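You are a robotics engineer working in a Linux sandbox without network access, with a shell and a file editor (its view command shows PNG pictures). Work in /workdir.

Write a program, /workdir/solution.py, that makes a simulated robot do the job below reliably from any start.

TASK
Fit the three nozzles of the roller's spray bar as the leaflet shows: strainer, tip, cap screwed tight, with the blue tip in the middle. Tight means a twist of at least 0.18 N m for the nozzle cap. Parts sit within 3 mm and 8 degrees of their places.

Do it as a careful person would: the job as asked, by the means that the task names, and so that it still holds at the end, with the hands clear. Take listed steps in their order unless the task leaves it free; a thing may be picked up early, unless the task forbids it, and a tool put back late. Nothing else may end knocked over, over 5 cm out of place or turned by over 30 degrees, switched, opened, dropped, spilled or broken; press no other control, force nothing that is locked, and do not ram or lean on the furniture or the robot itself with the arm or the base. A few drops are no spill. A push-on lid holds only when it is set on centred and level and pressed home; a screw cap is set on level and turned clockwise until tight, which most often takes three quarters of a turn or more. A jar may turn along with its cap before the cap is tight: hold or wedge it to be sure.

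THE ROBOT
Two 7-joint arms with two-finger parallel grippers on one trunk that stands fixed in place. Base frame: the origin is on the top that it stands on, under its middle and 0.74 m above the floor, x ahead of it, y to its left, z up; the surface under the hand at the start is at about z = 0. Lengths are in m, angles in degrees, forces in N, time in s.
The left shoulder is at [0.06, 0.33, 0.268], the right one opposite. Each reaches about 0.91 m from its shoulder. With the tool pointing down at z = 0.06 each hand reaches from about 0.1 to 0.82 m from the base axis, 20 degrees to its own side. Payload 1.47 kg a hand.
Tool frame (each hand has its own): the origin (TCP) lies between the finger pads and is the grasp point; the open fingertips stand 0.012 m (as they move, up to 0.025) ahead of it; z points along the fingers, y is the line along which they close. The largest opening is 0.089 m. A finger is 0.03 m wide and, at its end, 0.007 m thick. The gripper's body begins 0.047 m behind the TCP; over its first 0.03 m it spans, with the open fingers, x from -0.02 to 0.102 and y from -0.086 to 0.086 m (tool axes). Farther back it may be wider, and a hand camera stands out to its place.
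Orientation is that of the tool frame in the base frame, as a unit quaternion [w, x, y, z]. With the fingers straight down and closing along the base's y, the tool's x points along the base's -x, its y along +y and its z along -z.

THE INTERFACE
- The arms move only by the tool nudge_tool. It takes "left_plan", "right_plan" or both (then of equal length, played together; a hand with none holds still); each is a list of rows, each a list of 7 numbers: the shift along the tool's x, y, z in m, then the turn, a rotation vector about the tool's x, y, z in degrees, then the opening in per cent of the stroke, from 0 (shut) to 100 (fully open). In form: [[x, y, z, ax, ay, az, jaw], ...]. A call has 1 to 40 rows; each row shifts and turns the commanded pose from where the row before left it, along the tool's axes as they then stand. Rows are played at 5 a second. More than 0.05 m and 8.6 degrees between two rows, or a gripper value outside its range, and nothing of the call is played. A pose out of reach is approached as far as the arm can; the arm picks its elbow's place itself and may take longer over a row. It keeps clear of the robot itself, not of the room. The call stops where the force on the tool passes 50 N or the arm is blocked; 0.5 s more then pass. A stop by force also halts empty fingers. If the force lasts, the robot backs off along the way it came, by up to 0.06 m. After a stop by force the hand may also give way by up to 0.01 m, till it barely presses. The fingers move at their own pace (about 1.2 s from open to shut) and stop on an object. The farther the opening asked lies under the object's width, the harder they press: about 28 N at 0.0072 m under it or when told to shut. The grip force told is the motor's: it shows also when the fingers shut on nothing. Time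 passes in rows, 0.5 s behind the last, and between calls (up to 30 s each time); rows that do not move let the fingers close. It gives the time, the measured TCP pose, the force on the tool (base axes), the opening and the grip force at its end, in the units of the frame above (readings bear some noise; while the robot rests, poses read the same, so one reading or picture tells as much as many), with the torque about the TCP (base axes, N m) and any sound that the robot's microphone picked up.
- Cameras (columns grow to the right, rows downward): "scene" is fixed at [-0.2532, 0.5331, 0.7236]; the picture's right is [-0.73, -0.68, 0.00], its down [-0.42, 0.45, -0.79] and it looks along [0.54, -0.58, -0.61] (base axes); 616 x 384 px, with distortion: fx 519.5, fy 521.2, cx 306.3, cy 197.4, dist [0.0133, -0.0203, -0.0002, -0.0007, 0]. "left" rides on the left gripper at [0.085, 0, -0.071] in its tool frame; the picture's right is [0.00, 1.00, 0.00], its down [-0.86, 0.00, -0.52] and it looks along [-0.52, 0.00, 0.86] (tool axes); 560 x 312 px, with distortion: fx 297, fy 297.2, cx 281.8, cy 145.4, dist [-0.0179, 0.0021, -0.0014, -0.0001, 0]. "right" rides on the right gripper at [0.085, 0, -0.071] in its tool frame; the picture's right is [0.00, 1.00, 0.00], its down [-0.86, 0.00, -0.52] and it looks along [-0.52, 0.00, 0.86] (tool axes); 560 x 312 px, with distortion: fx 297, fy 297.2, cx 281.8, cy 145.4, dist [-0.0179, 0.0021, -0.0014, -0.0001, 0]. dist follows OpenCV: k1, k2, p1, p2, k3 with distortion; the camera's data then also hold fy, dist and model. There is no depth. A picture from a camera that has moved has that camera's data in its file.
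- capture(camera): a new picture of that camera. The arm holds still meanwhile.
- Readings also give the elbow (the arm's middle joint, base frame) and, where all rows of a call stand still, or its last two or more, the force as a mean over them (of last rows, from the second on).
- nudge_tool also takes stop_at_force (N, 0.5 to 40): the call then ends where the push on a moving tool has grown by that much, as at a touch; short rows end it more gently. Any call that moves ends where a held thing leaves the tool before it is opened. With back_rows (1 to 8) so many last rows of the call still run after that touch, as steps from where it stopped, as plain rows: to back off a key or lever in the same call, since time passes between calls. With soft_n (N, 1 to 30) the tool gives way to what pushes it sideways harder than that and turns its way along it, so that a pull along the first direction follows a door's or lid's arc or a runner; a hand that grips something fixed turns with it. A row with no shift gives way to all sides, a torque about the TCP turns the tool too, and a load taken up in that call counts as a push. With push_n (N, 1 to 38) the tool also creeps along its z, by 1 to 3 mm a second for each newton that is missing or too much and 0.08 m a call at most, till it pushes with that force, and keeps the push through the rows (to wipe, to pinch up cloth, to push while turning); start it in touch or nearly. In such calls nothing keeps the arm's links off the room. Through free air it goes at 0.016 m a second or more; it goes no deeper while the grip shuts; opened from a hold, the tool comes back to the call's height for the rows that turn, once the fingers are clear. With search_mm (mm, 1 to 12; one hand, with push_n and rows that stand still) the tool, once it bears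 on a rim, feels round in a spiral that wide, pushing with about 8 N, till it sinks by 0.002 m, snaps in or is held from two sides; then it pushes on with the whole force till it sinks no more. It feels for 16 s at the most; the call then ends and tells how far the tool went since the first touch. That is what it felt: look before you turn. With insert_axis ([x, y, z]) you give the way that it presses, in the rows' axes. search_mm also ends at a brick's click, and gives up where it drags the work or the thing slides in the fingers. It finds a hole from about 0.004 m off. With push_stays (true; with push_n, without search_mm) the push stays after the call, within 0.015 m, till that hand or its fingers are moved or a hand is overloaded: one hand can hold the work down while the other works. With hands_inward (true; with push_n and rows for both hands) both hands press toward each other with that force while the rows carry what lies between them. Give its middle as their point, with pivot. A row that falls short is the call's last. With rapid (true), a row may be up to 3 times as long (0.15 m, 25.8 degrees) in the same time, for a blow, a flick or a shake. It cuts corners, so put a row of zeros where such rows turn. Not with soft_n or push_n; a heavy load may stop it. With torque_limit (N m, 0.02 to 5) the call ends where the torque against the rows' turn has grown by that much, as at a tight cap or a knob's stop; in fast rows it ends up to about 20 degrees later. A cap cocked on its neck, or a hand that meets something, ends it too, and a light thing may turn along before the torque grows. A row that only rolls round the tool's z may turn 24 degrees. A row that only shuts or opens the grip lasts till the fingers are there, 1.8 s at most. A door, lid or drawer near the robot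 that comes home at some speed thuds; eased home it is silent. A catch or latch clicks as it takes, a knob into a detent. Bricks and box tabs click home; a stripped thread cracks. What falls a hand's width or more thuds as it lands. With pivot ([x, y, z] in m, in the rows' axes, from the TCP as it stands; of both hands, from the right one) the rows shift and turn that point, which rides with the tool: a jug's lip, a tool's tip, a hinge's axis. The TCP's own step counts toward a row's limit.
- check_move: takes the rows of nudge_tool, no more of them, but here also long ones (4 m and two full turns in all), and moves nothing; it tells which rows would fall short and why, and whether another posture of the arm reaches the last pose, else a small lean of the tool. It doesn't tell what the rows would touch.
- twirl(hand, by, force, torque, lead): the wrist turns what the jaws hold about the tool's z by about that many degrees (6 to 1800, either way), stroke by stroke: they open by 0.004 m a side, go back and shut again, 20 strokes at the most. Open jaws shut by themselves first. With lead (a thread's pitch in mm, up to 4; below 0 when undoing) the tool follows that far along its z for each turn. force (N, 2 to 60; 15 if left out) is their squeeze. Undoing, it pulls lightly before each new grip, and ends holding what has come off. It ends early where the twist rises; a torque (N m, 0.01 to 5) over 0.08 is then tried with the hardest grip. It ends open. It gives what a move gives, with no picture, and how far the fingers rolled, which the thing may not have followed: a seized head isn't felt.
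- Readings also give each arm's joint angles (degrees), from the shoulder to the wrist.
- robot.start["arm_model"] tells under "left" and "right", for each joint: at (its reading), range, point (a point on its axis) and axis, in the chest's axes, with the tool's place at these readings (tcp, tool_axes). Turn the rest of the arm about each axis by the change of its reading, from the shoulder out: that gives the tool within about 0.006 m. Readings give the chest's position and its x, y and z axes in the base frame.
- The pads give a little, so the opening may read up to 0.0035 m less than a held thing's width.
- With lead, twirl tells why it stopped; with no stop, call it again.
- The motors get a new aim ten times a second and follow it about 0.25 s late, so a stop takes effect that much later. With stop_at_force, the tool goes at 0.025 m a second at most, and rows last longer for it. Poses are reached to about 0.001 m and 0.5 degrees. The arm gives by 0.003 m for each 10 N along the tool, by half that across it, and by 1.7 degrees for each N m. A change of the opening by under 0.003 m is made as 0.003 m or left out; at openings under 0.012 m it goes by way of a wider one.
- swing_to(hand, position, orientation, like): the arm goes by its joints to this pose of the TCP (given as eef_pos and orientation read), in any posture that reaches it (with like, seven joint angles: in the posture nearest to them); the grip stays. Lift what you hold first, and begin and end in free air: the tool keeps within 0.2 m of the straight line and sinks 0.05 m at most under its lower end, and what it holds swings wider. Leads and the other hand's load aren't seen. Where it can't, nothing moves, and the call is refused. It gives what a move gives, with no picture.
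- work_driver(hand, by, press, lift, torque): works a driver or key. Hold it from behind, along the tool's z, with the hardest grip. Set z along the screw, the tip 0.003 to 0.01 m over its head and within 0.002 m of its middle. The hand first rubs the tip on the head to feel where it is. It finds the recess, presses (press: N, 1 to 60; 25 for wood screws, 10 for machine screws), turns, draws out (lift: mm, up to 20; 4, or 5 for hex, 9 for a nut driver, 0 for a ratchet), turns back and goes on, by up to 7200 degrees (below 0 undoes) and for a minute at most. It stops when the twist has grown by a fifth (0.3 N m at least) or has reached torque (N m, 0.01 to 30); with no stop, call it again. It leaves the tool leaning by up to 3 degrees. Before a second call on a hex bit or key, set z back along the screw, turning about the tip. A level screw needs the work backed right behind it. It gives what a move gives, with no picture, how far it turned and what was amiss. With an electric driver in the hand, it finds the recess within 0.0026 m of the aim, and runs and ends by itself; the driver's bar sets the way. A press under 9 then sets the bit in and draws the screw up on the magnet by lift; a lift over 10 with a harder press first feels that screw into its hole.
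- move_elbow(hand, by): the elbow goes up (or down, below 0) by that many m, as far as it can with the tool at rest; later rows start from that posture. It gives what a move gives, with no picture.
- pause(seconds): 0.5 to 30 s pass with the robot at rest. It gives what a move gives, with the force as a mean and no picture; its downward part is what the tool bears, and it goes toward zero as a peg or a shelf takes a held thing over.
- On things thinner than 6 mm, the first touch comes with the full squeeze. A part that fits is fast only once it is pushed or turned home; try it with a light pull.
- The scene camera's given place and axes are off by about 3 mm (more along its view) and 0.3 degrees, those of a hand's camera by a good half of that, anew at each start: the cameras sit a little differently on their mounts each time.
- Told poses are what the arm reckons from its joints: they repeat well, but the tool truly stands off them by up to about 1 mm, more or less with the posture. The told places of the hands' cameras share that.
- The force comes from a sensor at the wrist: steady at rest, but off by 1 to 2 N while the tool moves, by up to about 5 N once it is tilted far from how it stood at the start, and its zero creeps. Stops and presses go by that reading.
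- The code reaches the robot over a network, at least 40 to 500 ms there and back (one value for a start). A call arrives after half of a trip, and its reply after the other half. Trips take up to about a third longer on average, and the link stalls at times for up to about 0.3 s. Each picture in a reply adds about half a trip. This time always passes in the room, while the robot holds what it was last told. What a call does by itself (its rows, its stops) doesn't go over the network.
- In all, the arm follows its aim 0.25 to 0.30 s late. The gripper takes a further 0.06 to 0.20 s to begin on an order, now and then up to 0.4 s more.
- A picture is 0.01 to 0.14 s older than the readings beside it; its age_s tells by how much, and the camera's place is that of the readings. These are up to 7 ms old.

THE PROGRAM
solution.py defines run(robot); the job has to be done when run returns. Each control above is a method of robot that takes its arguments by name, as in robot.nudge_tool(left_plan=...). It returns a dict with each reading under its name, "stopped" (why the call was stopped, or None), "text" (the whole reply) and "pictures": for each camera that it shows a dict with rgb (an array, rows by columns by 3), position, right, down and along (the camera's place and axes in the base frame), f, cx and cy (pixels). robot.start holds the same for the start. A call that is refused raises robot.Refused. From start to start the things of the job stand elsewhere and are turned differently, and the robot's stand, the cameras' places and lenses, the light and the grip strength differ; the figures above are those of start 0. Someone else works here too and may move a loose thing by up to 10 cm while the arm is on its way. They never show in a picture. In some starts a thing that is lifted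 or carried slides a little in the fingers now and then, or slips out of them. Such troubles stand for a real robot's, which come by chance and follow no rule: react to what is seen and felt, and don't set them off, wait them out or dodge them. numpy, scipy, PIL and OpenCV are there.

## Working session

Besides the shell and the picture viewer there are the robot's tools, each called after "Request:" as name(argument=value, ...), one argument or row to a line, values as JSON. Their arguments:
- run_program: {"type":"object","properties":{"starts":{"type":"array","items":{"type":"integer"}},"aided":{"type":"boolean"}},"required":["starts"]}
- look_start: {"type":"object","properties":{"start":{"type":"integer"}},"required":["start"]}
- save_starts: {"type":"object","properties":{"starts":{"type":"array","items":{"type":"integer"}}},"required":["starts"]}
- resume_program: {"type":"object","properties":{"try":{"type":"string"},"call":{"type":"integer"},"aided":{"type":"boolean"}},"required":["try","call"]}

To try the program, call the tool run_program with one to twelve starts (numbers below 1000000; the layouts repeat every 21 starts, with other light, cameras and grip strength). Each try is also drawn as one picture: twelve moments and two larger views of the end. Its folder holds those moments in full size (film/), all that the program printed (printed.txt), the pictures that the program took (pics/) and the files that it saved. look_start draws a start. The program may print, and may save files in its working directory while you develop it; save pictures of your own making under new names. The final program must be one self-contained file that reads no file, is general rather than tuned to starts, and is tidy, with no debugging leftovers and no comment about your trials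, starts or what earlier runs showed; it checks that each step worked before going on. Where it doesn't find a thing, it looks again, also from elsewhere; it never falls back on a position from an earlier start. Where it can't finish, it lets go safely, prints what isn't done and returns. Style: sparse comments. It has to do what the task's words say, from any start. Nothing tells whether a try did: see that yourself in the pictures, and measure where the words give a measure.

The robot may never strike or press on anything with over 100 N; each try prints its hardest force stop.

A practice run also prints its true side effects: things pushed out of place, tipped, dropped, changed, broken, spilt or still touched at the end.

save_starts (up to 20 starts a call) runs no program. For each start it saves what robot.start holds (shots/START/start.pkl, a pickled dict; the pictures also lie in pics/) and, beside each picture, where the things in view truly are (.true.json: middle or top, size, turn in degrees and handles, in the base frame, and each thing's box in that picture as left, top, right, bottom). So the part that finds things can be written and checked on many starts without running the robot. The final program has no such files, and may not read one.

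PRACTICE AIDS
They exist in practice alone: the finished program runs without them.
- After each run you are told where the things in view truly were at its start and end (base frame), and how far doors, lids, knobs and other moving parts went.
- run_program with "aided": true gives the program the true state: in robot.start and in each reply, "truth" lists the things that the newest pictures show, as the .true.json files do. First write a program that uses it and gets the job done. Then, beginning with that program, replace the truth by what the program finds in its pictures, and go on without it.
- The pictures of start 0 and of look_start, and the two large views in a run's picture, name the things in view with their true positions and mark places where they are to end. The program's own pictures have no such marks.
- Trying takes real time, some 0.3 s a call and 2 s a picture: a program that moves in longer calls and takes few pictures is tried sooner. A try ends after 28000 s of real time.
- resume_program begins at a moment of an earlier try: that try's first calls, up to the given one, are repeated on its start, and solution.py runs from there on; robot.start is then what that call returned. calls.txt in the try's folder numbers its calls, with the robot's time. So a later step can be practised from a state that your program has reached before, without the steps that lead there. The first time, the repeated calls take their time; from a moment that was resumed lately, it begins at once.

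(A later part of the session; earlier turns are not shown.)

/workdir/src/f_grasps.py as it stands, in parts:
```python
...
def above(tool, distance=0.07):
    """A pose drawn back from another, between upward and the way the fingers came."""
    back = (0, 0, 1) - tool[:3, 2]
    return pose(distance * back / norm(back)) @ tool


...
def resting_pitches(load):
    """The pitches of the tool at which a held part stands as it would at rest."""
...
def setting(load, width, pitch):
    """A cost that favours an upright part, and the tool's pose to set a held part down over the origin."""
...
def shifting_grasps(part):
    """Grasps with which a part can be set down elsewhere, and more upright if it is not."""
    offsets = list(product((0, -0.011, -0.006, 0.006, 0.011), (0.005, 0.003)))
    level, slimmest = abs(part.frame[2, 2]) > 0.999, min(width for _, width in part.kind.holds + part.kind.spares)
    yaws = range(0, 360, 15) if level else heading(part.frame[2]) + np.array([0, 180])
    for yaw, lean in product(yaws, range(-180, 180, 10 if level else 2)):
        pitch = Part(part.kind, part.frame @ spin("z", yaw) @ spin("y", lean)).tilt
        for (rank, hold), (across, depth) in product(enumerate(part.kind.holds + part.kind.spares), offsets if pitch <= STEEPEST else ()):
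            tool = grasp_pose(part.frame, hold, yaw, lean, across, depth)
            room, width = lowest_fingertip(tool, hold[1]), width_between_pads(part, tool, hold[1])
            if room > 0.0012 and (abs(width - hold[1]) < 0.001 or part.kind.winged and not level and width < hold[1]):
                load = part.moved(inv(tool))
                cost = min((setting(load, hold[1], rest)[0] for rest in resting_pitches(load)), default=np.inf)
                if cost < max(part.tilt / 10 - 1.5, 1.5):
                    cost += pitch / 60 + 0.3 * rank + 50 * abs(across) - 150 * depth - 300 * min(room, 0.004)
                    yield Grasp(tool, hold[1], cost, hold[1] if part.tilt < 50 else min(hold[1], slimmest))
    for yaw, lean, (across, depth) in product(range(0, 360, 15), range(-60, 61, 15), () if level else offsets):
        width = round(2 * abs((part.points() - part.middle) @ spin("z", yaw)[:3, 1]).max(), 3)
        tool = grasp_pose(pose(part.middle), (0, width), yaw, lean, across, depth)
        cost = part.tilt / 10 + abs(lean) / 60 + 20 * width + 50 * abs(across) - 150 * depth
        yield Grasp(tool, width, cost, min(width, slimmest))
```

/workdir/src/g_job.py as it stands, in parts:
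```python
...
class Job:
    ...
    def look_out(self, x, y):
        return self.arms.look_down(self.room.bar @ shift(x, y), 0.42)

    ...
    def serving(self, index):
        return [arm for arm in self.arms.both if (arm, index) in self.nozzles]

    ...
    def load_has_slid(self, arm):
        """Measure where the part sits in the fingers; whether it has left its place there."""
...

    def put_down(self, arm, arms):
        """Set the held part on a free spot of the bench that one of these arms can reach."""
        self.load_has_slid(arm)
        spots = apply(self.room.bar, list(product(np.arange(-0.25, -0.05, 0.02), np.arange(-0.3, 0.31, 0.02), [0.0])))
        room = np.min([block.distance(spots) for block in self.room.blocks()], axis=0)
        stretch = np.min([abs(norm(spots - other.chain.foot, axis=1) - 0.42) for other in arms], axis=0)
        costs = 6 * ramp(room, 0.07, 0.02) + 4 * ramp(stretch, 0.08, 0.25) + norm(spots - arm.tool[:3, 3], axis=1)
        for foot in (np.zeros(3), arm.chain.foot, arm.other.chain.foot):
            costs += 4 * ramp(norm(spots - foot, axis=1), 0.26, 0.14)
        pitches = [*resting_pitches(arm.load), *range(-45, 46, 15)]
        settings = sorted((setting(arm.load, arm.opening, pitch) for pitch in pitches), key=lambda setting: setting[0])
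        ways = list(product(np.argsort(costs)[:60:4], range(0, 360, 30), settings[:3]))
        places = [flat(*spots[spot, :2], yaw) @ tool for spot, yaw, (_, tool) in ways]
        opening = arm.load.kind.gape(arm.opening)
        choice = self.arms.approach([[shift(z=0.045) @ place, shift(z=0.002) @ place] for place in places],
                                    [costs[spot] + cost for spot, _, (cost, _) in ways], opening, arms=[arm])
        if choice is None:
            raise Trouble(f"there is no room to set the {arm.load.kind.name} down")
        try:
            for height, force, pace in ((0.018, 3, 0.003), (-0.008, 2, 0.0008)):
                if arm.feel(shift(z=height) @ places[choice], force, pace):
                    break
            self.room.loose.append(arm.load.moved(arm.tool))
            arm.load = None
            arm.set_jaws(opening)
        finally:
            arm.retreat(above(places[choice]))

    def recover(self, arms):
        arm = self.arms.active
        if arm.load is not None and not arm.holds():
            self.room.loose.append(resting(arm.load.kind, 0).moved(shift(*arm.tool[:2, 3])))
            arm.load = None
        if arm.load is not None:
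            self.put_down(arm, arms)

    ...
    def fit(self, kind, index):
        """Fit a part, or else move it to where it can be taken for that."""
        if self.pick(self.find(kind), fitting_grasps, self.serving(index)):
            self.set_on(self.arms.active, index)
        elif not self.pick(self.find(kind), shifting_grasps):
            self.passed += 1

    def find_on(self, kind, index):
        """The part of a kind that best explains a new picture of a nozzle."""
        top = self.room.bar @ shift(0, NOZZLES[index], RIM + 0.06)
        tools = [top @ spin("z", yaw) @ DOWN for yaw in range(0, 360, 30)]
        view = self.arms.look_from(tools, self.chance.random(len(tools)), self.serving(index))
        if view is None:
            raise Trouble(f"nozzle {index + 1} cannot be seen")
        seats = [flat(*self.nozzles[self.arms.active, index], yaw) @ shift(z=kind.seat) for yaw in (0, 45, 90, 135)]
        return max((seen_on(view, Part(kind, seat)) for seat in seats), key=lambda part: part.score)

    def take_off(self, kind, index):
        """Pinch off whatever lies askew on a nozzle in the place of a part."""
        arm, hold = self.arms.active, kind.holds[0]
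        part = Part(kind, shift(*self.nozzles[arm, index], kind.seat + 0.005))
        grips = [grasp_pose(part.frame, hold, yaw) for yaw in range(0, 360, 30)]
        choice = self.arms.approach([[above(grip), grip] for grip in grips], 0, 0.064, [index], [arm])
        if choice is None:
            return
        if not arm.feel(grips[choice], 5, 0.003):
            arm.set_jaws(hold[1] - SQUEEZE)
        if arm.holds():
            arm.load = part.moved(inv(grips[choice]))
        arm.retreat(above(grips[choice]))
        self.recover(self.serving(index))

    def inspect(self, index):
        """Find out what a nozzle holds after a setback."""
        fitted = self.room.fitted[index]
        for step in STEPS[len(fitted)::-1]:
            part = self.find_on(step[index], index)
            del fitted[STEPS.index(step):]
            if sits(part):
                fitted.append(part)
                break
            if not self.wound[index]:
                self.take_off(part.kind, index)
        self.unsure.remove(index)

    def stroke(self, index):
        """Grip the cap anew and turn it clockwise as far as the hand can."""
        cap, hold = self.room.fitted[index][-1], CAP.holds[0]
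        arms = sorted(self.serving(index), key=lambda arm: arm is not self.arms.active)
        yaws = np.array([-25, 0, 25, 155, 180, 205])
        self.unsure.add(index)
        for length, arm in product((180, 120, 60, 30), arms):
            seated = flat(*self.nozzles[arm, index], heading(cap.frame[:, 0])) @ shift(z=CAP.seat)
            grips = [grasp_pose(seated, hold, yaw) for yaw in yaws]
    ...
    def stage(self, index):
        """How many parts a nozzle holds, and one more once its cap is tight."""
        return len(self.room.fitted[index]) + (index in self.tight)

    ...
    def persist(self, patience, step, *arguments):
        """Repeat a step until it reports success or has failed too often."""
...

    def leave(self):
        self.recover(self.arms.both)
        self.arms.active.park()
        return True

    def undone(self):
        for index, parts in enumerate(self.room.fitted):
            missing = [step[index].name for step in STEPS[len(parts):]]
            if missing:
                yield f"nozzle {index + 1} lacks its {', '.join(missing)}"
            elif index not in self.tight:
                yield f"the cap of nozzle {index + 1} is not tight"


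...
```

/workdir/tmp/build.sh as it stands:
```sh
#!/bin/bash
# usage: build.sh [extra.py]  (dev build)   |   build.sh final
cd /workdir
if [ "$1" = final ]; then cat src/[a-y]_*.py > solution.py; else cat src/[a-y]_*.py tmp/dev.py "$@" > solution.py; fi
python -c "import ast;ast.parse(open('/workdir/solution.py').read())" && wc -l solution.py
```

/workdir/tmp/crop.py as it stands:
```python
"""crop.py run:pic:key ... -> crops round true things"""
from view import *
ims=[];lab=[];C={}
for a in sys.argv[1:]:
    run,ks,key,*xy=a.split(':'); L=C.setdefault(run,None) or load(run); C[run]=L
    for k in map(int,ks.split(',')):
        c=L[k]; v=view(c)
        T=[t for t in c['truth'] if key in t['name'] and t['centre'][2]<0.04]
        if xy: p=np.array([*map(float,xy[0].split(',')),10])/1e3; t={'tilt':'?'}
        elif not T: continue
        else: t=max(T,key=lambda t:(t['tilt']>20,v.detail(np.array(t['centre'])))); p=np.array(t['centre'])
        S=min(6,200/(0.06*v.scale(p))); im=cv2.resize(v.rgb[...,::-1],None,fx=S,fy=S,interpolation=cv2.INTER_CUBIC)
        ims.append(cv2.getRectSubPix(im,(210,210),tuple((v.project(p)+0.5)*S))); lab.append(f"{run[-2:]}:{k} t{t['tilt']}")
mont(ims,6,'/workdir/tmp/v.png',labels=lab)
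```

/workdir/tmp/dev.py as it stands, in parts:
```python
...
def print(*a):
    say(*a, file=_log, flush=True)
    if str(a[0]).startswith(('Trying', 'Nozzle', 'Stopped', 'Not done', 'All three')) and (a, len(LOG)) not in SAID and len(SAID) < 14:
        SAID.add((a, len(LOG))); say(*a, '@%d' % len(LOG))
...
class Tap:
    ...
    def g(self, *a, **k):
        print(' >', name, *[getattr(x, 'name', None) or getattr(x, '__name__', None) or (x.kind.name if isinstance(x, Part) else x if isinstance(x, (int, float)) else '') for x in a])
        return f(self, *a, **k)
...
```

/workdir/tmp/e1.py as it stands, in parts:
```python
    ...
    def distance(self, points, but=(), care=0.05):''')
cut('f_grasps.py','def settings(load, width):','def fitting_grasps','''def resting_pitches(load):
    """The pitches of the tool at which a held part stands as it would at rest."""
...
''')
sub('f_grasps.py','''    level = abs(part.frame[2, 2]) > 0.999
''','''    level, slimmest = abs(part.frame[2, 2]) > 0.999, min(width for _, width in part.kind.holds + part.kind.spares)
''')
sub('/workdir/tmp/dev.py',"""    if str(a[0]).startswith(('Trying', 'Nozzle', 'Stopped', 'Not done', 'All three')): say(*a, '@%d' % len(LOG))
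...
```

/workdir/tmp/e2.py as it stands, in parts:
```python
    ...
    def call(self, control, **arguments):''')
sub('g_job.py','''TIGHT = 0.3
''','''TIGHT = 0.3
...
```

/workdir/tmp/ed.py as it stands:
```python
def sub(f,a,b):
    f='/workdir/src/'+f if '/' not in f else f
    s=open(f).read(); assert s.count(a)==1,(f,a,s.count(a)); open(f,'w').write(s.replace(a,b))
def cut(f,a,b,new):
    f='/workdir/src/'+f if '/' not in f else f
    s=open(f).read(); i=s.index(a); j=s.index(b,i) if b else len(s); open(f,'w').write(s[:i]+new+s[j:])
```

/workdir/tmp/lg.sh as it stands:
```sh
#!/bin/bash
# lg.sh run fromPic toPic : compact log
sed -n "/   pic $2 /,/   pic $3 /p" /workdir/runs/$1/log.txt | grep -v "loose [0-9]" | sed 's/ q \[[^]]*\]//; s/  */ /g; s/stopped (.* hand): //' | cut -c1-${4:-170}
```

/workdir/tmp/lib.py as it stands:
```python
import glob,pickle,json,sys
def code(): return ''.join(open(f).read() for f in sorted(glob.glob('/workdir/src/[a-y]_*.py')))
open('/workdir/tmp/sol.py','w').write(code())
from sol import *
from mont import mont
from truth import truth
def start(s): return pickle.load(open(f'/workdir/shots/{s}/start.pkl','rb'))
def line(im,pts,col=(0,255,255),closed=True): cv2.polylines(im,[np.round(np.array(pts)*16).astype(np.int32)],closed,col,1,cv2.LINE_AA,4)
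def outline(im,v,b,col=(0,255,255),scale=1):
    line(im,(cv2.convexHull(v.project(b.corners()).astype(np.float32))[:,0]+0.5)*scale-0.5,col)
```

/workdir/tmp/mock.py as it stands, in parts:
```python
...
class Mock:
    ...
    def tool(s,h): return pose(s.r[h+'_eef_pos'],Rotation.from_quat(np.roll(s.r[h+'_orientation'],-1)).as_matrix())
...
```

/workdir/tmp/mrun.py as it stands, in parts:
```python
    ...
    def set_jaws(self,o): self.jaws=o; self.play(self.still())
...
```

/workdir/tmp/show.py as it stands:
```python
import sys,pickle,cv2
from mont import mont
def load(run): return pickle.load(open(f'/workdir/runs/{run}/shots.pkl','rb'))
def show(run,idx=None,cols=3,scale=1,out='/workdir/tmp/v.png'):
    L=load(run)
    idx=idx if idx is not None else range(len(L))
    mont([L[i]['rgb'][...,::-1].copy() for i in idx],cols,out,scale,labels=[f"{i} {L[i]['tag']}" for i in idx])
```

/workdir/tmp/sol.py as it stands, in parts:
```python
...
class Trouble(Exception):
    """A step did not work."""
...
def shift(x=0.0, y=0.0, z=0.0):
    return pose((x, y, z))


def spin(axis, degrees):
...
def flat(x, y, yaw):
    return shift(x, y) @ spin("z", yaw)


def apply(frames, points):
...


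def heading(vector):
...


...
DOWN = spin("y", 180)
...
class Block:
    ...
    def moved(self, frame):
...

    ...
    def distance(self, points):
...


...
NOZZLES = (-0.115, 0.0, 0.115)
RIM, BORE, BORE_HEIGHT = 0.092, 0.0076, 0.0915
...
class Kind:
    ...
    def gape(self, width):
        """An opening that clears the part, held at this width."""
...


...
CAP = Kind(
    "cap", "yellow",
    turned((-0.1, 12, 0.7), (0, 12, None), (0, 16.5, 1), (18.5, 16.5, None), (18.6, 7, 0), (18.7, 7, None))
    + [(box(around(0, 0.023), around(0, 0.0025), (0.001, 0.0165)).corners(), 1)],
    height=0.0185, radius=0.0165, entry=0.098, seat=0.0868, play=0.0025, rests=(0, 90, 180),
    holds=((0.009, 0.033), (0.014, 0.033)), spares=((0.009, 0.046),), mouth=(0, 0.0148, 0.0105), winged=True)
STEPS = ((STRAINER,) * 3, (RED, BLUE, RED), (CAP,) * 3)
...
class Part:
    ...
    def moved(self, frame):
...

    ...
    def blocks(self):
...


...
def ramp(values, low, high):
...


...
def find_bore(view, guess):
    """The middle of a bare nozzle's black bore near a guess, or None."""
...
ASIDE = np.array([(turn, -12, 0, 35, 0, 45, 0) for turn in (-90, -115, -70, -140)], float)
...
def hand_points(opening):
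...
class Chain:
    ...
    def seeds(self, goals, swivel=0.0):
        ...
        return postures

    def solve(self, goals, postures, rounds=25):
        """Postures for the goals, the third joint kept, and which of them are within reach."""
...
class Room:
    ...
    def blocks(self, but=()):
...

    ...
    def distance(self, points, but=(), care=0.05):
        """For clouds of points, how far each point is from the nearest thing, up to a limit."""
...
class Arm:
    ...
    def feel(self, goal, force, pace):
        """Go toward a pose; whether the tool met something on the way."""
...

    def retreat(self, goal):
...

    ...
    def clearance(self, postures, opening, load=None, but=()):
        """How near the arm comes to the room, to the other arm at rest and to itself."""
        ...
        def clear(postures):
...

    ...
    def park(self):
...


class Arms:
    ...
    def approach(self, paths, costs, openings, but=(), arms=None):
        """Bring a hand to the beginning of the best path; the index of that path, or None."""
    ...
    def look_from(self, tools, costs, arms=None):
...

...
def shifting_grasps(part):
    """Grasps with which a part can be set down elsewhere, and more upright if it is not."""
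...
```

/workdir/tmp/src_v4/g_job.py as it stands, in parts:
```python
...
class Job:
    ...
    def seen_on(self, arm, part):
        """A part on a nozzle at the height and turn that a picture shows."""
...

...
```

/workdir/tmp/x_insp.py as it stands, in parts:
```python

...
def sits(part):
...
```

```bash
cd /workdir/tmp; python story.py 030_start3 | cut -c1-200; ./lg.sh 030_start3 31 34 200 | tail -14;  ./lg.sh 030_start4 47 53 200 | grep -v "swing\|yaw 45\|yaw 90\|yaw 135" | head -40
```

```text
@17 R strainer fit [278, 123] t0/0 e1 sc0.82 w20.8 set !strainer does not sit on nozzle 1. INSP
@22 R strainer fit [166, -69] t0/0 e1 sc0.86 w20.8 set !strainer does not sit on nozzle 2. INSP
@28 R strainer shift [164, 222] t0/0 e1 sc0.85 w20.8 put
@31 R strainer fit [182, -59] t0/0 e1 sc0.85 w20.8 set !strainer did not go onto nozzle. put INSP
@37 R strainer fit [180, -68] t0/0 e1 sc0.85 w20.8 set DROP !let go. INSP
@41 R red tip fit [292, -196] t0/0 e1 sc0.90 w12.8 set !red tip does not sit on nozzle 1. INSP
@46 R blue tip fit [274, -54] t0/0 e1 sc0.95 w5.2 !blue tip was not gripped as meant.
@49 L blue tip fit [264, -129] t0/0 e1 sc0.96 w12.8 set !blue tip does not sit on nozzle 2. INSP put
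@56 L blue tip fit [243, -56] t0/0 e1 sc0.95 w12.8 set
@60 R red tip fit [332, -424] t0/0 e1 sc0.95 w12.8 set DROP !let go. INSP
@64 L cap fit [215, -156] t0/0 e1 sc0.90 w32.8 set !cap does not sit on nozzle 1. INSP s s s s s s s
@76 R cap fit [104, 155] t0/0 e1 sc0.83 w32.8 set !cap does not sit on nozzle 2. INSP SLIP
@83 R cap shift [238, 296] t0/0 e1 sc0.89 w32.8 put
@86 R cap fit [240, -141] t0/0 e1 sc0.91 w32.8 set !cap did not go onto nozzle. put INSP s s s s s s s
@99 R cap fit [242, -141] t0/0 e1 sc0.91 w32.8 set DROP !let go. INSP s s s s s s s !All three nozzles are fitted and tight.
 c169 330.0 r swing [330.5 -99.9 181.9] yaw 149.7 w 20.4 F [-0.2 0.2 -0.6] Mz -0.01 
 pic 32 load_has_slid call 171
 refit strainer [ 330.3 -100.1 147.3] tilt 0 yaw -30 sc 0.85 | err(tool) [-0.8 -0.8 0.7] tilt 1 yaw 162.0 moved [-0.1 -0.2 -0. ] 0.0
 refit strainer [330.2 -99.9 147.3] tilt 3 yaw -30 sc 0.86 | err(tool) [-0.7 -0.7 0.7] tilt 1 yaw 162.0 moved [0.1 0.1 0. ] 2.8
 c172 336.1 r nudge 19 3 [330.4 -99.6 144.4] yaw 150.0 w 20.4 F [-0.1 0. -0.3] Mz 0.0 
 c173 353.9 r nudge 2 6 3 [330.4 -93.4 138.2] yaw 150.0 w 20.8 F [0.2 0.3 5.8] Mz -0.01 
 c174 355.1 r nudge 2 [ 329.9 -101.1 161.1] yaw 150.0 w 20.8 F [-0.1 0.3 -0.3] Mz -0.01 
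 pic 33 load_has_slid call 176
 refit strainer [ 333.5 -104.1 126.3] tilt 0 yaw -30 sc 0.72 | err(tool) [-3.4 3.1 5.7] tilt 19 yaw 166.0 moved [-5.1 -0.5 -0. ] 0.0
 refit strainer [ 332.5 -103.3 126.3] tilt 9 yaw -30 sc 0.70 | err(tool) [-2.2 3.2 5.7] tilt 19 yaw 166.0 moved [ 1.2 0.1 -0. ] 8.7
 c177 358.1 r nudge 2 [329.9 -99.4 182.5] yaw 150.1 w 20.8 F [-0.1 0. -0.5] Mz -0.02 
Trying again: the strainer did not go onto the nozzle.
 > put_down right 
 pic 34 load_has_slid call 179
 pic 47 look_from call 244
 refit blue tip [329.9 -48.7 97. ] tilt 0 yaw -0 sc 0.95 | err(tool) [-2.5 0.4 3. ] tilt 0 yaw 152.0 moved [0. 0.7 3. ] 0.0
 sits ('tip', 1) True 0.95 -3.0
 c245 499.9 l nudge 1 [329.8 -50. 151.7] yaw -120.1 w 64.0 F [0.4 0.1 0.4] Mz 0.01 
 c247 506.7 l nudge 24 5 [330.5 -49.4 131.2] yaw -120.1 w 64.0 F [-0.2 0.3 0.4] Mz 0.02 
 c248 509.1 l nudge 1 [330.6 -49.5 133.6] yaw -120.1 w 0.0 F [-0.1 0.3 1.2] Mz 0.02 stopped in row 1 (left hand): the held thing left the tool; the commanded pose is now the measured one 
 c249 510.1 l nudge 5 [330.7 -49.4 157.7] yaw -120.1 w 4.0 F [0.1 0. 0.3] Mz 0.01 stopped in row 2 (left hand): the held thing left the tool; the commanded pose is now the measured one 
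 c250 511.5 l nudge 3 [329.9 -49.1 200.8] yaw -120.1 w 4.0 F [-0.2 -0.1 0. ] Mz 0.01 
 c251 513.8 l nudge 1 [330.2 -49. 200.5] yaw -120.1 w 88.3 F [ 0. -0.1 0.1] Mz 0.0 
 pic 48 look_from call 254
 refit strainer [330.5 -49.7 74.7] tilt 0 yaw -0 sc 0.08 | err(tool) [-0.5 1.3 5.3] tilt 0 yaw -40.0 moved [-0. -0.7 5.3] 0.0
 sits ('ner', 1) False 0.08 -5.3
 c255 519.2 l nudge 1 [329.7 -49.6 152.3] yaw -179.8 w 63.6 F [-0.1 0.1 0.5] Mz 0.01 
 c257 526.5 l nudge 24 5 [330.4 -49.6 120.3] yaw -150.5 w 63.6 F [-0.5 0.1 0.2] Mz 0.01 
 c258 528.5 l nudge 1 [330.9 -49.1 121.7] yaw -150.5 w 16.8 F [0.3 0.3 4. ] Mz 0.02 
 c259 530.3 l nudge 5 [330.5 -49.4 188.5] yaw -149.9 w 16.8 F [0.3 0.2 0.3] Mz 0.01 
 > put_down left 
 pic 49 load_has_slid call 261
 refit strainer [330.5 -48.6 153.5] tilt 0 yaw 0 sc 0.00 | err(tool) [ -1. 1.5 -73.5] tilt 0 yaw -37.0 moved [-0.8 0.4 -0. ] 0.0
 refit strainer [330. -46.7 153.5] tilt 2 yaw 0 sc 0.00 | err(tool) [ -1.5 3.3 -73.5] tilt 0 yaw -37.0 moved [-0.5 1.8 0. ] 1.6
 c263 536.4 l nudge 9 3 [ 199.7 -109.8 67.9] yaw 179.7 w 16.8 F [-0.2 0.1 0.6] Mz 0.01 
 c264 543.8 l nudge 33 2 [ 199.6 -110.1 42. ] yaw -179.8 w 16.8 F [-0.2 0. 0.4] Mz 0.01 
 c265 545.4 l nudge 1 [ 199.6 -110.1 42. ] yaw -179.8 w 31.6 F [0. 0. 0.6] Mz 0.01 
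 c266 547.4 l nudge 6 [ 199.2 -109.6 120. ] yaw -179.8 w 31.6 F [0.2 0.1 0.1] Mz 0.01 
 > find strainer
 c267 549.2 l nudge 1 [ 199.3 -109.5 119.8] yaw -179.8 w 88.8 F [-0.3 0.2 0.1] Mz 0.01 
 pic 50 look_from call 270
 + pic 50 cap [ 286.5 -104.3 9.3] tilt 0 yaw 78 sc 0.90 | err(tool) [-0.2 0.6 -0.6] tilt 0 yaw -104.0 det 1161
 + pic 50 blue tip [ 199.1 -111.8 10.5] tilt 0 yaw 0 sc 0.96 | err(tool) [-1.1 1.2 -0.3] tilt 0 yaw 124.0 det 1180
 pic 51 look_from call 273
 + pic 51 strainer [318.5 -94.9 15.5] tilt 0 yaw 0 sc 0.57 | err(tool) [-31.7 -45.2 57.1] tilt 0 yaw -37.0 det 708
 pic 52 look_from call 276
 pic 53 look_from call 279
```

```bash
cd /workdir/tmp; python - <<'E'
from ed import *
J='g_job.py'
cut(J,'    def find_on(self','    def take_off(','''    def look_at(self, index):
        """A new picture of a nozzle, and the uppermost part that sits on it or None."""
        top = self.room.bar @ shift(0, NOZZLES[index], RIM + 0.06)
        tools = [top @ spin("z", yaw) @ DOWN for yaw in range(0, 360, 30)]
        view = self.arms.look_from(tools, self.chance.random(len(tools)), self.serving(index))
        if view is None:
            raise Trouble(f"nozzle {index + 1} cannot be seen")
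        places = [flat(*self.nozzles[self.arms.active, index], yaw) for yaw in (0, 45, 90, 135)]
        for step in STEPS[self.stage(index)::-1]:
            guesses = [Part(step[index], place @ shift(z=step[index].seat)) for place in places]
            part = max((seen_on(view, guess) for guess in guesses), key=lambda part: part.score)
            if sits(part):
                return view, part
        return view, None

''')
cut(J,'    def inspect(self','    def stroke(','''    def inspect(self, index):
        """Find out what a nozzle holds after a setback."""
        fitted, kinds = self.room.fitted[index], [step[index] for step in STEPS]
        view, part = self.look_at(index)
        if len(fitted) < len(kinds) and not (part and part.kind is kinds[len(fitted)]):
            self.take_off(kinds[len(fitted)], index)
            view, part = self.look_at(index)
        if part:
            fitted[kinds.index(part.kind):] = [part]
        elif find_bore(view, self.nozzles[self.arms.active, index]) is not None:
            fitted.clear()
        else:
            raise Trouble(f"it is not clear what nozzle {index + 1} holds")
        self.unsure.remove(index)

''')
E
cd ..; tmp/build.sh tmp/x_insp.py
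```

```text
1582 solution.py
```

Request:
run_program(
  starts=[4],
  aided=true,
)

```text
start 4: the program ran to its end; ended at 1538 s after 737 calls; force stops 0; side effects: none; picture: runs/031_start4/film.png
truly, at the start (base frame, m): nozzle strainer middle [0.124, 0.158, 0.016], turned 27.0 degrees; red spray tip middle [0.153, -0.176, 0.011], turned 11.0 degrees; nozzle strainer middle [0.18, 0.094, 0.016], turned 144.0 degrees; blue spray tip middle [0.101, -0.152, 0.011], turned 103.0 degrees; nozzle strainer middle [0.301, 0.234, 0.016], turned -144.0 degrees; red spray tip middle [0.154, -0.38, 0.011], turned 166.0 degrees; nozzle cap middle [0.099, -0.063, 0.009], turned 79.0 degrees; nozzle cap middle [0.223, 0.019, 0.009], turned -40.0 degrees; nozzle cap middle [0.286, -0.105, 0.009], turned -104.0 degrees; spray bar leaflet middle [0.573, 0.049, 0.133], turned -76.0 degrees; hose clips box middle [0.665, 0.42, 0.045], turned -84.0 degrees
truly, at the end (base frame, m): nozzle strainer middle [0.33, -0.05, 0.079], turned -20.0 degrees; red spray tip middle [0.33, -0.165, 0.1], turned 25.0 degrees; nozzle strainer middle [0.33, -0.165, 0.08], turned 143.0 degrees; blue spray tip middle [0.33, -0.05, 0.099], turned 152.0 degrees; nozzle strainer middle [0.33, 0.065, 0.08], turned -120.0 degrees; nozzle cap middle [0.33, -0.165, 0.092], turned -55.0 degrees; nozzle cap middle [0.33, 0.065, 0.092], turned -36.0 degrees
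Trying again: the strainer does not sit on nozzle 1. @22
Trying again: the strainer does not sit on nozzle 2. @27
Trying again: let go. @32
Trying again: the red tip does not sit on nozzle 1. @53
Trying again: the blue tip does not sit on nozzle 2. @58
Trying again: the red tip slid in the fingers. @67
Trying again: let go. @73
Trying again: the cap does not sit on nozzle 1. @78
Trying again: the cap does not sit on nozzle 2. @94
Trying again: let go. @111
All three nozzles are fitted and tight. @119
```

```bash
cd /workdir; tmp/build.sh tmp/x_cap.py
```

```text
1583 solution.py
```

Request:
run_program(
  starts=[5],
  aided=true,
)

```text
start 5: the program ran to its end; ended at 1747 s after 1005 calls; force stops 0; side effects: none; picture: runs/032_start5/film.png
truly, at the start (base frame, m): nozzle strainer middle [0.352, 0.228, 0.016], turned 164.0 degrees; red spray tip middle [0.203, -0.155, 0.011], turned 139.0 degrees; nozzle strainer middle [0.267, -0.093, 0.016], turned -51.0 degrees; blue spray tip middle [0.181, -0.04, 0.011], turned -101.0 degrees; nozzle strainer middle [0.272, 0.011, 0.016], turned 142.0 degrees; red spray tip middle [0.351, -0.484, 0.011], turned 127.0 degrees; nozzle cap middle [0.107, 0.021, 0.009], turned 3.0 degrees; nozzle cap middle [0.075, 0.102, 0.009], turned 35.0 degrees; nozzle cap middle [0.147, -0.167, 0.009], turned 80.0 degrees; spray bar leaflet middle [0.539, -0.104, 0.133], turned -97.0 degrees
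truly, at the end (base frame, m): nozzle strainer middle [0.267, -0.093, 0.016], turned -51.0 degrees; blue spray tip middle [0.095, -0.036, 0.009], turned -152.0 degrees; red spray tip middle [0.351, -0.484, 0.011], turned 127.0 degrees; nozzle cap middle [0.193, -0.048, 0.009], turned 151.0 degrees; nozzle cap middle [0.165, -0.23, 0.009], turned -110.0 degrees; nozzle cap middle [0.206, -0.018, 0.017], turned -56.0 degrees
Trying again: the cap was not gripped as meant. @26
Trying again: the cap was not gripped as meant. @47
Trying again: the cap was not gripped as meant. @55
Trying again: the cap was not gripped as meant. @59
Trying again: the cap was not gripped as meant. @63
Trying again: the cap was not gripped as meant. @67
Not done: nozzle 1 lacks its strainer, red tip, cap; nozzle 2 lacks its strainer, blue tip, cap; nozzle 3 lacks its strainer, red tip, cap. @188
```

```bash
cd /workdir/tmp; ls ../runs/031_start4 ../runs/031_start4/film; python story.py 031_start4 | cut -c1-200; python story.py 032_start5 | cut -c1-200; python - <<'E'
from view import *
L=load('031_start4')
for k in (len(L)-1,110,109,108): print(k,L[k]['tag'],[(t['name'],t['centre'],t['tilt']) for t in L[k]['truth'] if 'cap' in t['name'] or 'tip' in t['name']])
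E
```

```text
../runs/031_start4:
calls.txt
film
film.png
log.txt
pics
printed.txt
shots.pkl
solution.py

../runs/031_start4/film:
00_0s.png
01_49s.png
02_88s.png
03_155s.png
04_252s.png
05_352s.png
06_549s.png
07_726s.png
08_900s.png
09_1114s.png
10_1302s.png
11_1538s.png

@19 R strainer fit [180, 94] t0/0 e1 sc0.81 w20.8 set !strainer does not sit on nozzle 1. INSP
@24 R strainer fit [124, 158] t0/0 e1 sc0.85 w20.8 set !strainer does not sit on nozzle 2. INSP
@30 R strainer fit [300, 234] t0/0 e1 sc0.80 w20.8 set DROP !let go. INSP
@38 L strainer shift [257, 27] t82/84 e2 sc0.80 w33.6 put
@43 L strainer shift [199, -110] t82/84 e1 sc0.84 w20.4 put
@46 L strainer fit [195, -110] t0/0 e1 sc0.84 w20.4 set
@50 L red tip fit [154, -176] t0/0 e1 sc0.94 w12.7 set !red tip does not sit on nozzle 1. INSP
@55 L blue tip fit [101, -152] t0/0 e1 sc0.96 w12.7 set !blue tip does not sit on nozzle 2. INSP SLIP
@62 R red tip shift [154, -380] t0/0 e1 sc0.95 w12.7 put
@65 R red tip fit [201, -109] t0/0 e1 sc0.95 w12.7 set !red tip slid in fingers. put INSP
@71 R red tip fit [202, -111] t0/0 e1 sc0.94 w12.7 set DROP !let go. INSP
@75 R cap fit [223, 19] t0/0 e1 sc0.92 w32.9 set !cap does not sit on nozzle 1. INSP s s s s s s s
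@88 R cap shift [286, -105] t0/0 e1 sc0.88 w46.0 put
@91 R cap fit [241, -109] t0/0 e1 sc0.93 w32.9 set !cap does not sit on nozzle 2. INSP put
@98 R cap fit [99, -62] t0/0 e1 sc0.92 w32.9 set s s s s s s s
@109 R cap fit [245, -112] t0/0 e1 sc0.86 w32.9 set DROP !let go. INSP s s s s s s s !All three nozzles are fitted and tight.

@18 R cap fit [75, 102] t0/0 e1 sc0.82 w32.9 DROP
@25 R cap shift [107, 22] t0/0 e1 sc0.85 w24.4 !cap was not gripped as meant.
@28 R cap fit [150, 86] t0/0 e1 sc0.89 w32.9 DROP
@35 R cap shift [278, -171] t0/0 e0 sc0.89 w32.9 put
@38 L cap fit [219, -140] t0/0 e0 sc0.86 w32.9 DROP
@46 L cap shift [124, -223] t90/90 e2 sc0.80 w19.6 !cap was not gripped as meant.
@54 L cap shift [128, -222] t90/90 e3 sc0.78 w18.9 !cap was not gripped as meant.
@58 L cap shift [122, -221] t90/90 e2 sc0.80 w18.4 !cap was not gripped as meant.
@62 L cap shift [123, -220] t90/90 e2 sc0.79 w18.9 !cap was not gripped as meant.
@66 L cap shift [122, -218] t90/90 e3 sc0.79 w18.4 !cap was not gripped as meant.
@74 L cap shift [120, -216] t90/90 e2 sc0.82 w18.4 put
@79 L cap shift [246, -161] t90/90 e2 sc0.89 w18.4 put
@84 L cap shift [241, -163] t90/90 e2 sc0.92 w18.4 put
@89 L cap shift [240, -160] t90/90 e1 sc0.90 w18.4 put
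@94 L cap shift [238, -160] t90/90 e1 sc0.94 w18.4 put
@99 L cap shift [240, -160] t90/90 e2 sc0.88 w18.4 put
@104 L cap shift [243, -160] t90/90 e1 sc0.93 w18.4 put
@109 L cap shift [238, -160] t90/90 e1 sc0.91 w18.4 put
@114 L cap shift [238, -159] t90/90 e1 sc0.93 w18.4 put
@119 L cap shift [241, -159] t90/90 e1 sc0.89 w18.4 put
@124 L cap shift [241, -160] t90/90 e2 sc0.92 w18.4 put
@129 L cap shift [239, -161] t90/90 e1 sc0.91 w18.4 put
@134 L cap shift [238, -159] t90/90 e1 sc0.93 w18.4 put
@139 L cap shift [240, -160] t90/90 e2 sc0.88 w18.4 put
@144 L cap shift [240, -161] t90/90 e2 sc0.92 w18.4 put
@149 L cap shift [240, -160] t90/90 e1 sc0.91 w18.4 put
@154 L cap shift [238, -160] t90/90 e1 sc0.93 w18.4 put
@159 L cap shift [241, -159] t90/90 e1 sc0.89 w18.4 put
@164 L cap shift [241, -160] t90/90 e2 sc0.90 w18.4 put
@169 L cap shift [239, -163] t90/90 e0 sc0.96 w46.0 put
@172 L cap fit [235, -157] t0/0 e1 sc0.86 w32.9 DROP
@180 R cap shift [205, -66] t90/90 e2 sc0.84 w39.1 put
@183 L cap fit [147, -167] t0/0 e1 sc0.84 w32.9 DROP !Not done: nozzle 1 lacks its strainer, red t
118 stroke [('red spray tip', [0.33, -0.165, 0.1], 0), ('blue spray tip', [0.33, -0.05, 0.099], 0), ('red spray tip', [0.33, 0.065, 0.1], 0), ('nozzle cap', [0.33, -0.05, 0.092], 0), ('nozzle cap', [0.33, -0.165, 0.092], 0), ('nozzle cap', [0.33, 0.065, 0.092], 0)]
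110 load_has_slid [('red spray tip', [0.33, -0.165, 0.1], 0), ('blue spray tip', [0.33, -0.05, 0.099], 0), ('red spray tip', [0.33, 0.065, 0.1], 0), ('nozzle cap', [0.33, -0.05, 0.092], 0), ('nozzle cap', [0.33, -0.165, 0.092], 0), ('nozzle cap', [0.33, 0.064, 0.141], 0)]
109 sight [('red spray tip', [0.33, -0.165, 0.1], 0), ('blue spray tip', [0.33, -0.05, 0.099], 0), ('red spray tip', [0.33, 0.065, 0.1], 0), ('nozzle cap', [0.33, -0.05, 0.092], 0), ('nozzle cap', [0.33, -0.165, 0.092], 0), ('nozzle cap', [0.246, -0.113, 0.009], 0)]
108 look_from [('red spray tip', [0.33, -0.165, 0.1], 0), ('blue spray tip', [0.33, -0.05, 0.099], 0), ('red spray tip', [0.33, 0.065, 0.1], 0), ('nozzle cap', [0.33, -0.05, 0.092], 0), ('nozzle cap', [0.33, -0.165, 0.092], 0), ('nozzle cap', [0.246, -0.113, 0.009], 0)]
```

View /workdir/runs/031_start4/film.png

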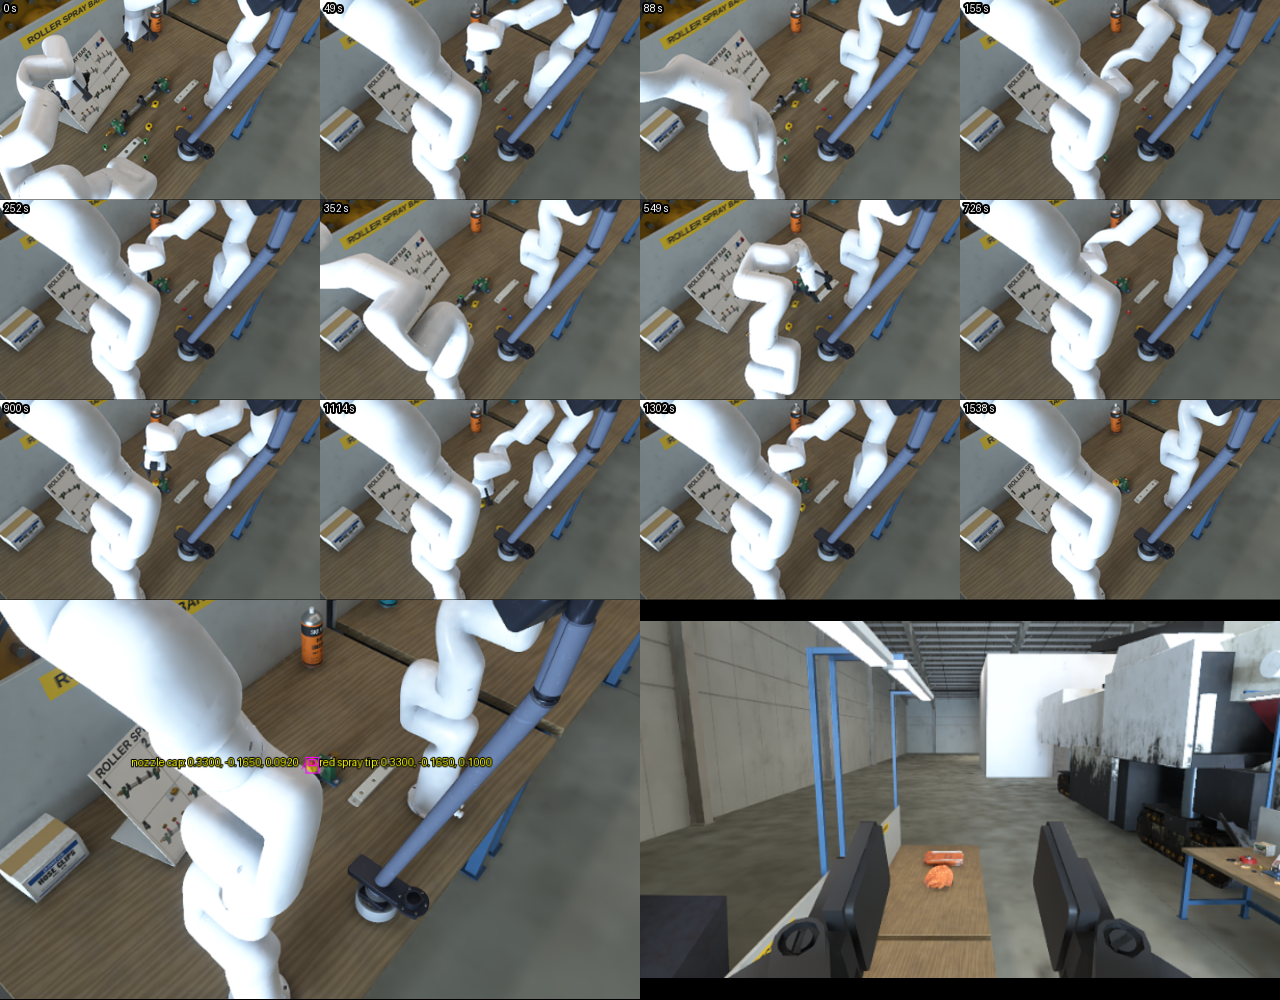

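```bash
cd /workdir/tmp; python crop.py 032_start5:46,74,79,84,169,180:cap; cat > t26.py <<'E'
from mock import *
from view import load,part
import collections
L=load('032_start5'); m=Mock(5)
for k in (46,79,84,89,169,180):
    c=L[k]; job=Job(m); job.room.bar,job.room.leaflet=c['bar'],c['leaflet']; job.room.loose=[part(t) for t in c['loose']]
    for a in job.arms.both: a.rest=ASIDE[0]
    p=[q for q in job.room.loose if q.kind is CAP and q.tilt>50][0]
    G=list(shifting_grasps(p)); up=[g for g in G if g.cost<8]
    print(k,'bar xy',(apply(inv(c['bar']),[p.middle])[0]*1e3).round(),'axis',round(heading((inv(c['bar'])@p.frame)[:,2])),'wing',np.degrees(np.arcsin(p.frame[2,0])).round(),len(G),len(up),collections.Counter((g.width,round(np.degrees(np.arccos(-g.tool[2,2]))/10)*10) for g in up))
    for a in job.arms.both:
        for sw in (0,-35,35):
            if not up: continue
            T=np.array([g.tool for g in up]); q,ok=a.chain.solve(T,a.chain.seeds(T,sw))
            cl=np.array([a.clearance(q[i:i+1],CAP.gape(g.width),None,[p])[0] for i,g in enumerate(up)])
            room=np.array([job.room.distance(apply(g.tool,hand_points(CAP.gape(g.width)))[None],[p]).min() for g in up])
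            print('   ',a.name,sw,'ik',ok.sum(),'clear',(ok&(cl>0.003)).sum(),'hand free',(room>0.003).sum(),room.max().round(4))
E
python t26.py 2>&1 | head -50
```

```text
46 bar xy [-206. -124.   17.] axis -101 wing -40.0 2186 26 Counter({(0.046, 30): 12, (0.046, 60): 8, (0.046, 50): 4, (0.046, 40): 2})
    left 0 ik 12 clear 0 hand free 0 -0.0058
    left -35 ik 12 clear 0 hand free 0 -0.0058
    left 35 ik 6 clear 0 hand free 0 -0.0058
    right 0 ik 0 clear 0 hand free 0 -0.0058
    right -35 ik 0 clear 0 hand free 0 -0.0058
    right 35 ik 0 clear 0 hand free 0 -0.0058
79 bar xy [-84. -61.  17.] axis 89 wing 40.0 2184 24 Counter({(0.046, 30): 10, (0.046, 60): 8, (0.046, 50): 4, (0.046, 40): 2})
    left 0 ik 24 clear 0 hand free 0 -0.0005
    left -35 ik 24 clear 0 hand free 0 -0.0005
    left 35 ik 18 clear 0 hand free 0 -0.0005
    right 0 ik 19 clear 0 hand free 0 -0.0005
    right -35 ik 24 clear 0 hand free 0 -0.0005
    right 35 ik 16 clear 0 hand free 0 -0.0005
84 bar xy [-89. -63.  17.] axis 89 wing 40.0 2186 26 Counter({(0.046, 30): 12, (0.046, 60): 8, (0.046, 50): 4, (0.046, 40): 2})
    left 0 ik 26 clear 2 hand free 2 0.0031
    left -35 ik 26 clear 2 hand free 2 0.0031
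    left 35 ik 20 clear 2 hand free 2 0.0031
    right 0 ik 20 clear 2 hand free 2 0.0031
    right -35 ik 26 clear 2 hand free 2 0.0031
    right 35 ik 18 clear 2 hand free 2 0.0031
89 bar xy [-90. -60.  17.] axis 90 wing -0.0 2186 26 Counter({(0.046, 30): 12, (0.046, 60): 8, (0.046, 50): 4, (0.046, 40): 2})
    left 0 ik 25 clear 0 hand free 0 0.0014
    left -35 ik 26 clear 0 hand free 0 0.0014
    left 35 ik 21 clear 0 hand free 0 0.0014
    right 0 ik 21 clear 0 hand free 0 0.0014
    right -35 ik 26 clear 0 hand free 0 0.0014
    right 35 ik 18 clear 0 hand free 0 0.0014
169 bar xy [-91. -63.  17.] axis 90 wing -0.0 2184 24 Counter({(0.046, 30): 10, (0.046, 60): 8, (0.046, 50): 4, (0.046, 40): 2})
    left 0 ik 23 clear 3 hand free 3 0.0045
    left -35 ik 24 clear 3 hand free 3 0.0045
    left 35 ik 19 clear 3 hand free 3 0.0045
    right 0 ik 18 clear 3 hand free 3 0.0045
    right -35 ik 24 clear 3 hand free 3 0.0045
    right 35 ik 16 clear 3 hand free 3 0.0045
180 bar xy [-126.   34.   17.] axis -164 wing -40.0 2186 26 Counter({(0.046, 30): 12, (0.046, 60): 8, (0.046, 50): 4, (0.046, 40): 2})
    left 0 ik 26 clear 20 hand free 20 0.0075
    left -35 ik 26 clear 14 hand free 20 0.0075
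    left 35 ik 26 clear 20 hand free 20 0.0075
    right 0 ik 22 clear 16 hand free 20 0.0075
    right -35 ik 22 clear 16 hand free 20 0.0075
    right 35 ik 22 clear 16 hand free 20 0.0075
```

View /workdir/tmp/v.png

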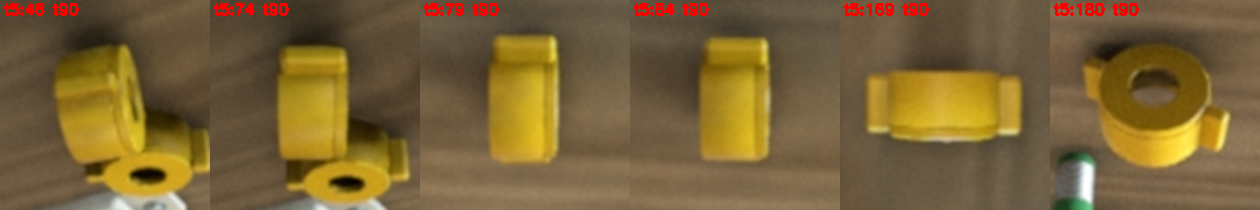

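```bash
cd /workdir/tmp; python - <<'E'
from ed import *
J='g_job.py'
cut(J,'    def put_down(self','    def recover(','''    def free_spots(self, arm, arms):
        """Spots of the bench that one of these arms can reach, with their costs, the best first."""
        spots = apply(self.room.bar, list(product(np.arange(-0.25, -0.05, 0.02), np.arange(-0.3, 0.31, 0.02), [0.0])))
        room = np.min([block.distance(spots) for block in self.room.blocks()], axis=0)
        stretch = np.min([abs(norm(spots - other.chain.foot, axis=1) - 0.42) for other in arms], axis=0)
        costs = 6 * ramp(room, 0.07, 0.02) + 4 * ramp(stretch, 0.08, 0.25) + norm(spots - arm.tool[:3, 3], axis=1)
        for foot in (np.zeros(3), arm.chain.foot, arm.other.chain.foot):
            costs += 4 * ramp(norm(spots - foot, axis=1), 0.26, 0.14)
        return [(costs[index], spots[index]) for index in np.argsort(costs)[:60:4]]

    def put_down(self, arm, arms):
        """Set the held part on the bench, as upright as may be and with room to take it again."""
        self.load_has_slid(arm)
        kind, places, costs = arm.load.kind, [], []
        spots = [(cost, flat(*spot[:2], yaw)) for cost, spot in self.free_spots(arm, arms) for yaw in range(0, 360, 30)]
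        pitches = [*resting_pitches(arm.load), *range(-45, 46, 15)]
        for cost, tool in sorted((setting(arm.load, arm.opening, pitch) for pitch in pitches), key=lambda way: way[0])[:3]:
            part = arm.load.moved(tool)
            again = min(shifting_grasps(part) if part.tilt > 50 else (), key=lambda grasp: grasp.cost, default=None)
            extra = np.array([cost for cost, _ in spots])
            if again:
                hands = apply(np.array([spot for _, spot in spots]) @ again.tool, hand_points(kind.gape(again.width)))
                cramped = (self.room.distance(hands) < np.minimum(hands[..., 2], 0.01)).any(1)
                extra += 3 * cramped + self.chance.random(len(spots))
            places += [spot @ tool for _, spot in spots]
            costs += list(cost + extra)
        opening = kind.gape(arm.opening)
        paths = [[shift(z=0.045) @ place, shift(z=0.002) @ place] for place in places]
        choice = self.arms.approach(paths, costs, opening, arms=[arm])
        if choice is None:
            raise Trouble(f"there is no room to set the {kind.name} down")
        try:
            for height, force, pace in ((0.018, 3, 0.003), (-0.008, 2, 0.0008)):
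                if arm.feel(shift(z=height) @ places[choice], force, pace):
                    break
            self.room.loose.append(arm.load.moved(arm.tool))
            arm.load = None
            arm.set_jaws(opening)
        finally:
            arm.retreat(above(places[choice]))

''')
cut(J,'    def leave(self)','    def undone(','''    def leave(self):
        """Empty the hand and raise it clear, with a last look at the caps."""
        self.recover(self.arms.both)
        view = self.look_out(-0.03, 0) if self.tight else None
        if view is None:
            self.arms.active.park()
        else:
            self.tight = {index for index in self.tight if seen_on(view, self.room.fitted[index][-1]).score > 0.4}
        return True

''')
sub('f_grasps.py','''    level, slimmest = abs(part.frame[2, 2]) > 0.999, min(width for _, width in part.kind.holds + part.kind.spares)
''','''    level = abs(part.frame[2, 2]) > 0.999
    slimmest = min(part.kind.height, *(width for _, width in part.kind.holds + part.kind.spares))
''')
E
cat > x_flip.py <<'E'

FLIP = [False]
_fit_loose = fit_loose
def fit_loose(patch, kind, pixel, bar):
    p = _fit_loose(patch, kind, pixel, bar)
    if p and FLIP[0] and kind is CAP: p.frame = p.frame @ shift(z=kind.height) @ spin('x', 180)
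    return p
def set_on(self, arm, index):
    print(' DROP'); self.put_down(arm, self.arms.both); self.done = True; self.last = self.room.loose[-1]
Job.set_on = set_on
_find = Job.find
def find(self, kind):
    if self.last is not None: self.room.loose.sort(key=lambda p: norm(p.middle - self.last.middle))
    for p in self.room.loose:
        if self.last is not None and p.kind is kind: p.score = 0.5
    if self.last is not None: [p for p in self.room.loose if p.kind is kind][0].score = 0.9
    return _find(self, kind)
Job.find = find
_put = Job.put_down
def put_down(self, arm, arms):
    _put(self, arm, arms); self.last = self.room.loose[-1]
Job.put_down = put_down
def work(self):
    self.last = None
    self.persist(3, self.survey)
    def step():
        self.done = False; self.recover(self.arms.both); self.fit(CAP, 1); return self.done
    for flip in (True, False, True, False):
        FLIP[0] = flip
        for p in self.room.loose: p.detail = 0
        self.persist(3, step)
Job.work = work
E
./lg.sh 028_start1 246 249 | tail -12; cd ..; tmp/build.sh tmp/x_flip.py
```

```text
 c1198 2536.2 l swing [ 88.6 -214.3 100.7] yaw 135.1 w 43.9 F [0. 1.7 1.3] Mz -0.09 
 > take left cap 
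 c1199 2542.0 l nudge 24 5 [ 98.1 -222.8 48.1] yaw 135.1 w 43.9 F [-0.2 1.7 1.5] Mz -0.08 
 c1200 2543.6 l nudge 1 [ 98.1 -223.1 49.2] yaw 135.3 w 25.2 F [0.1 1.4 1.4] Mz -0.07 
 c1201 2545.1 l nudge 1 [ 98.1 -223.2 49.1] yaw 135.3 w 43.9 F [0. 1.4 1.4] Mz -0.07 
 c1202 2546.8 l nudge 4 [ 88.4 -213.7 100.1] yaw 135.3 w 43.9 F [0.1 1.8 1.5] Mz -0.09 
Trying again: the cap was not gripped as meant.
 > find cap
 c1203 2548.8 l nudge 1 [ 88.4 -214.2 100.2] yaw 135.3 w 88.8 F [0.1 1.8 1.4] Mz -0.09 
 c1204 2550.6 l swing [ 84.6 -133.9 240.7] yaw 135.4 w 88.8 F [0.1 1.8 1.8] Mz -0.09 
 c1205 2553.5 l swing [ 150.1 -193.8 148.8] yaw -135.1 w 88.8 F [-0.2 1.9 1.6] Mz 0.19 
 pic 249 look_from call 1207
1607 solution.py
```

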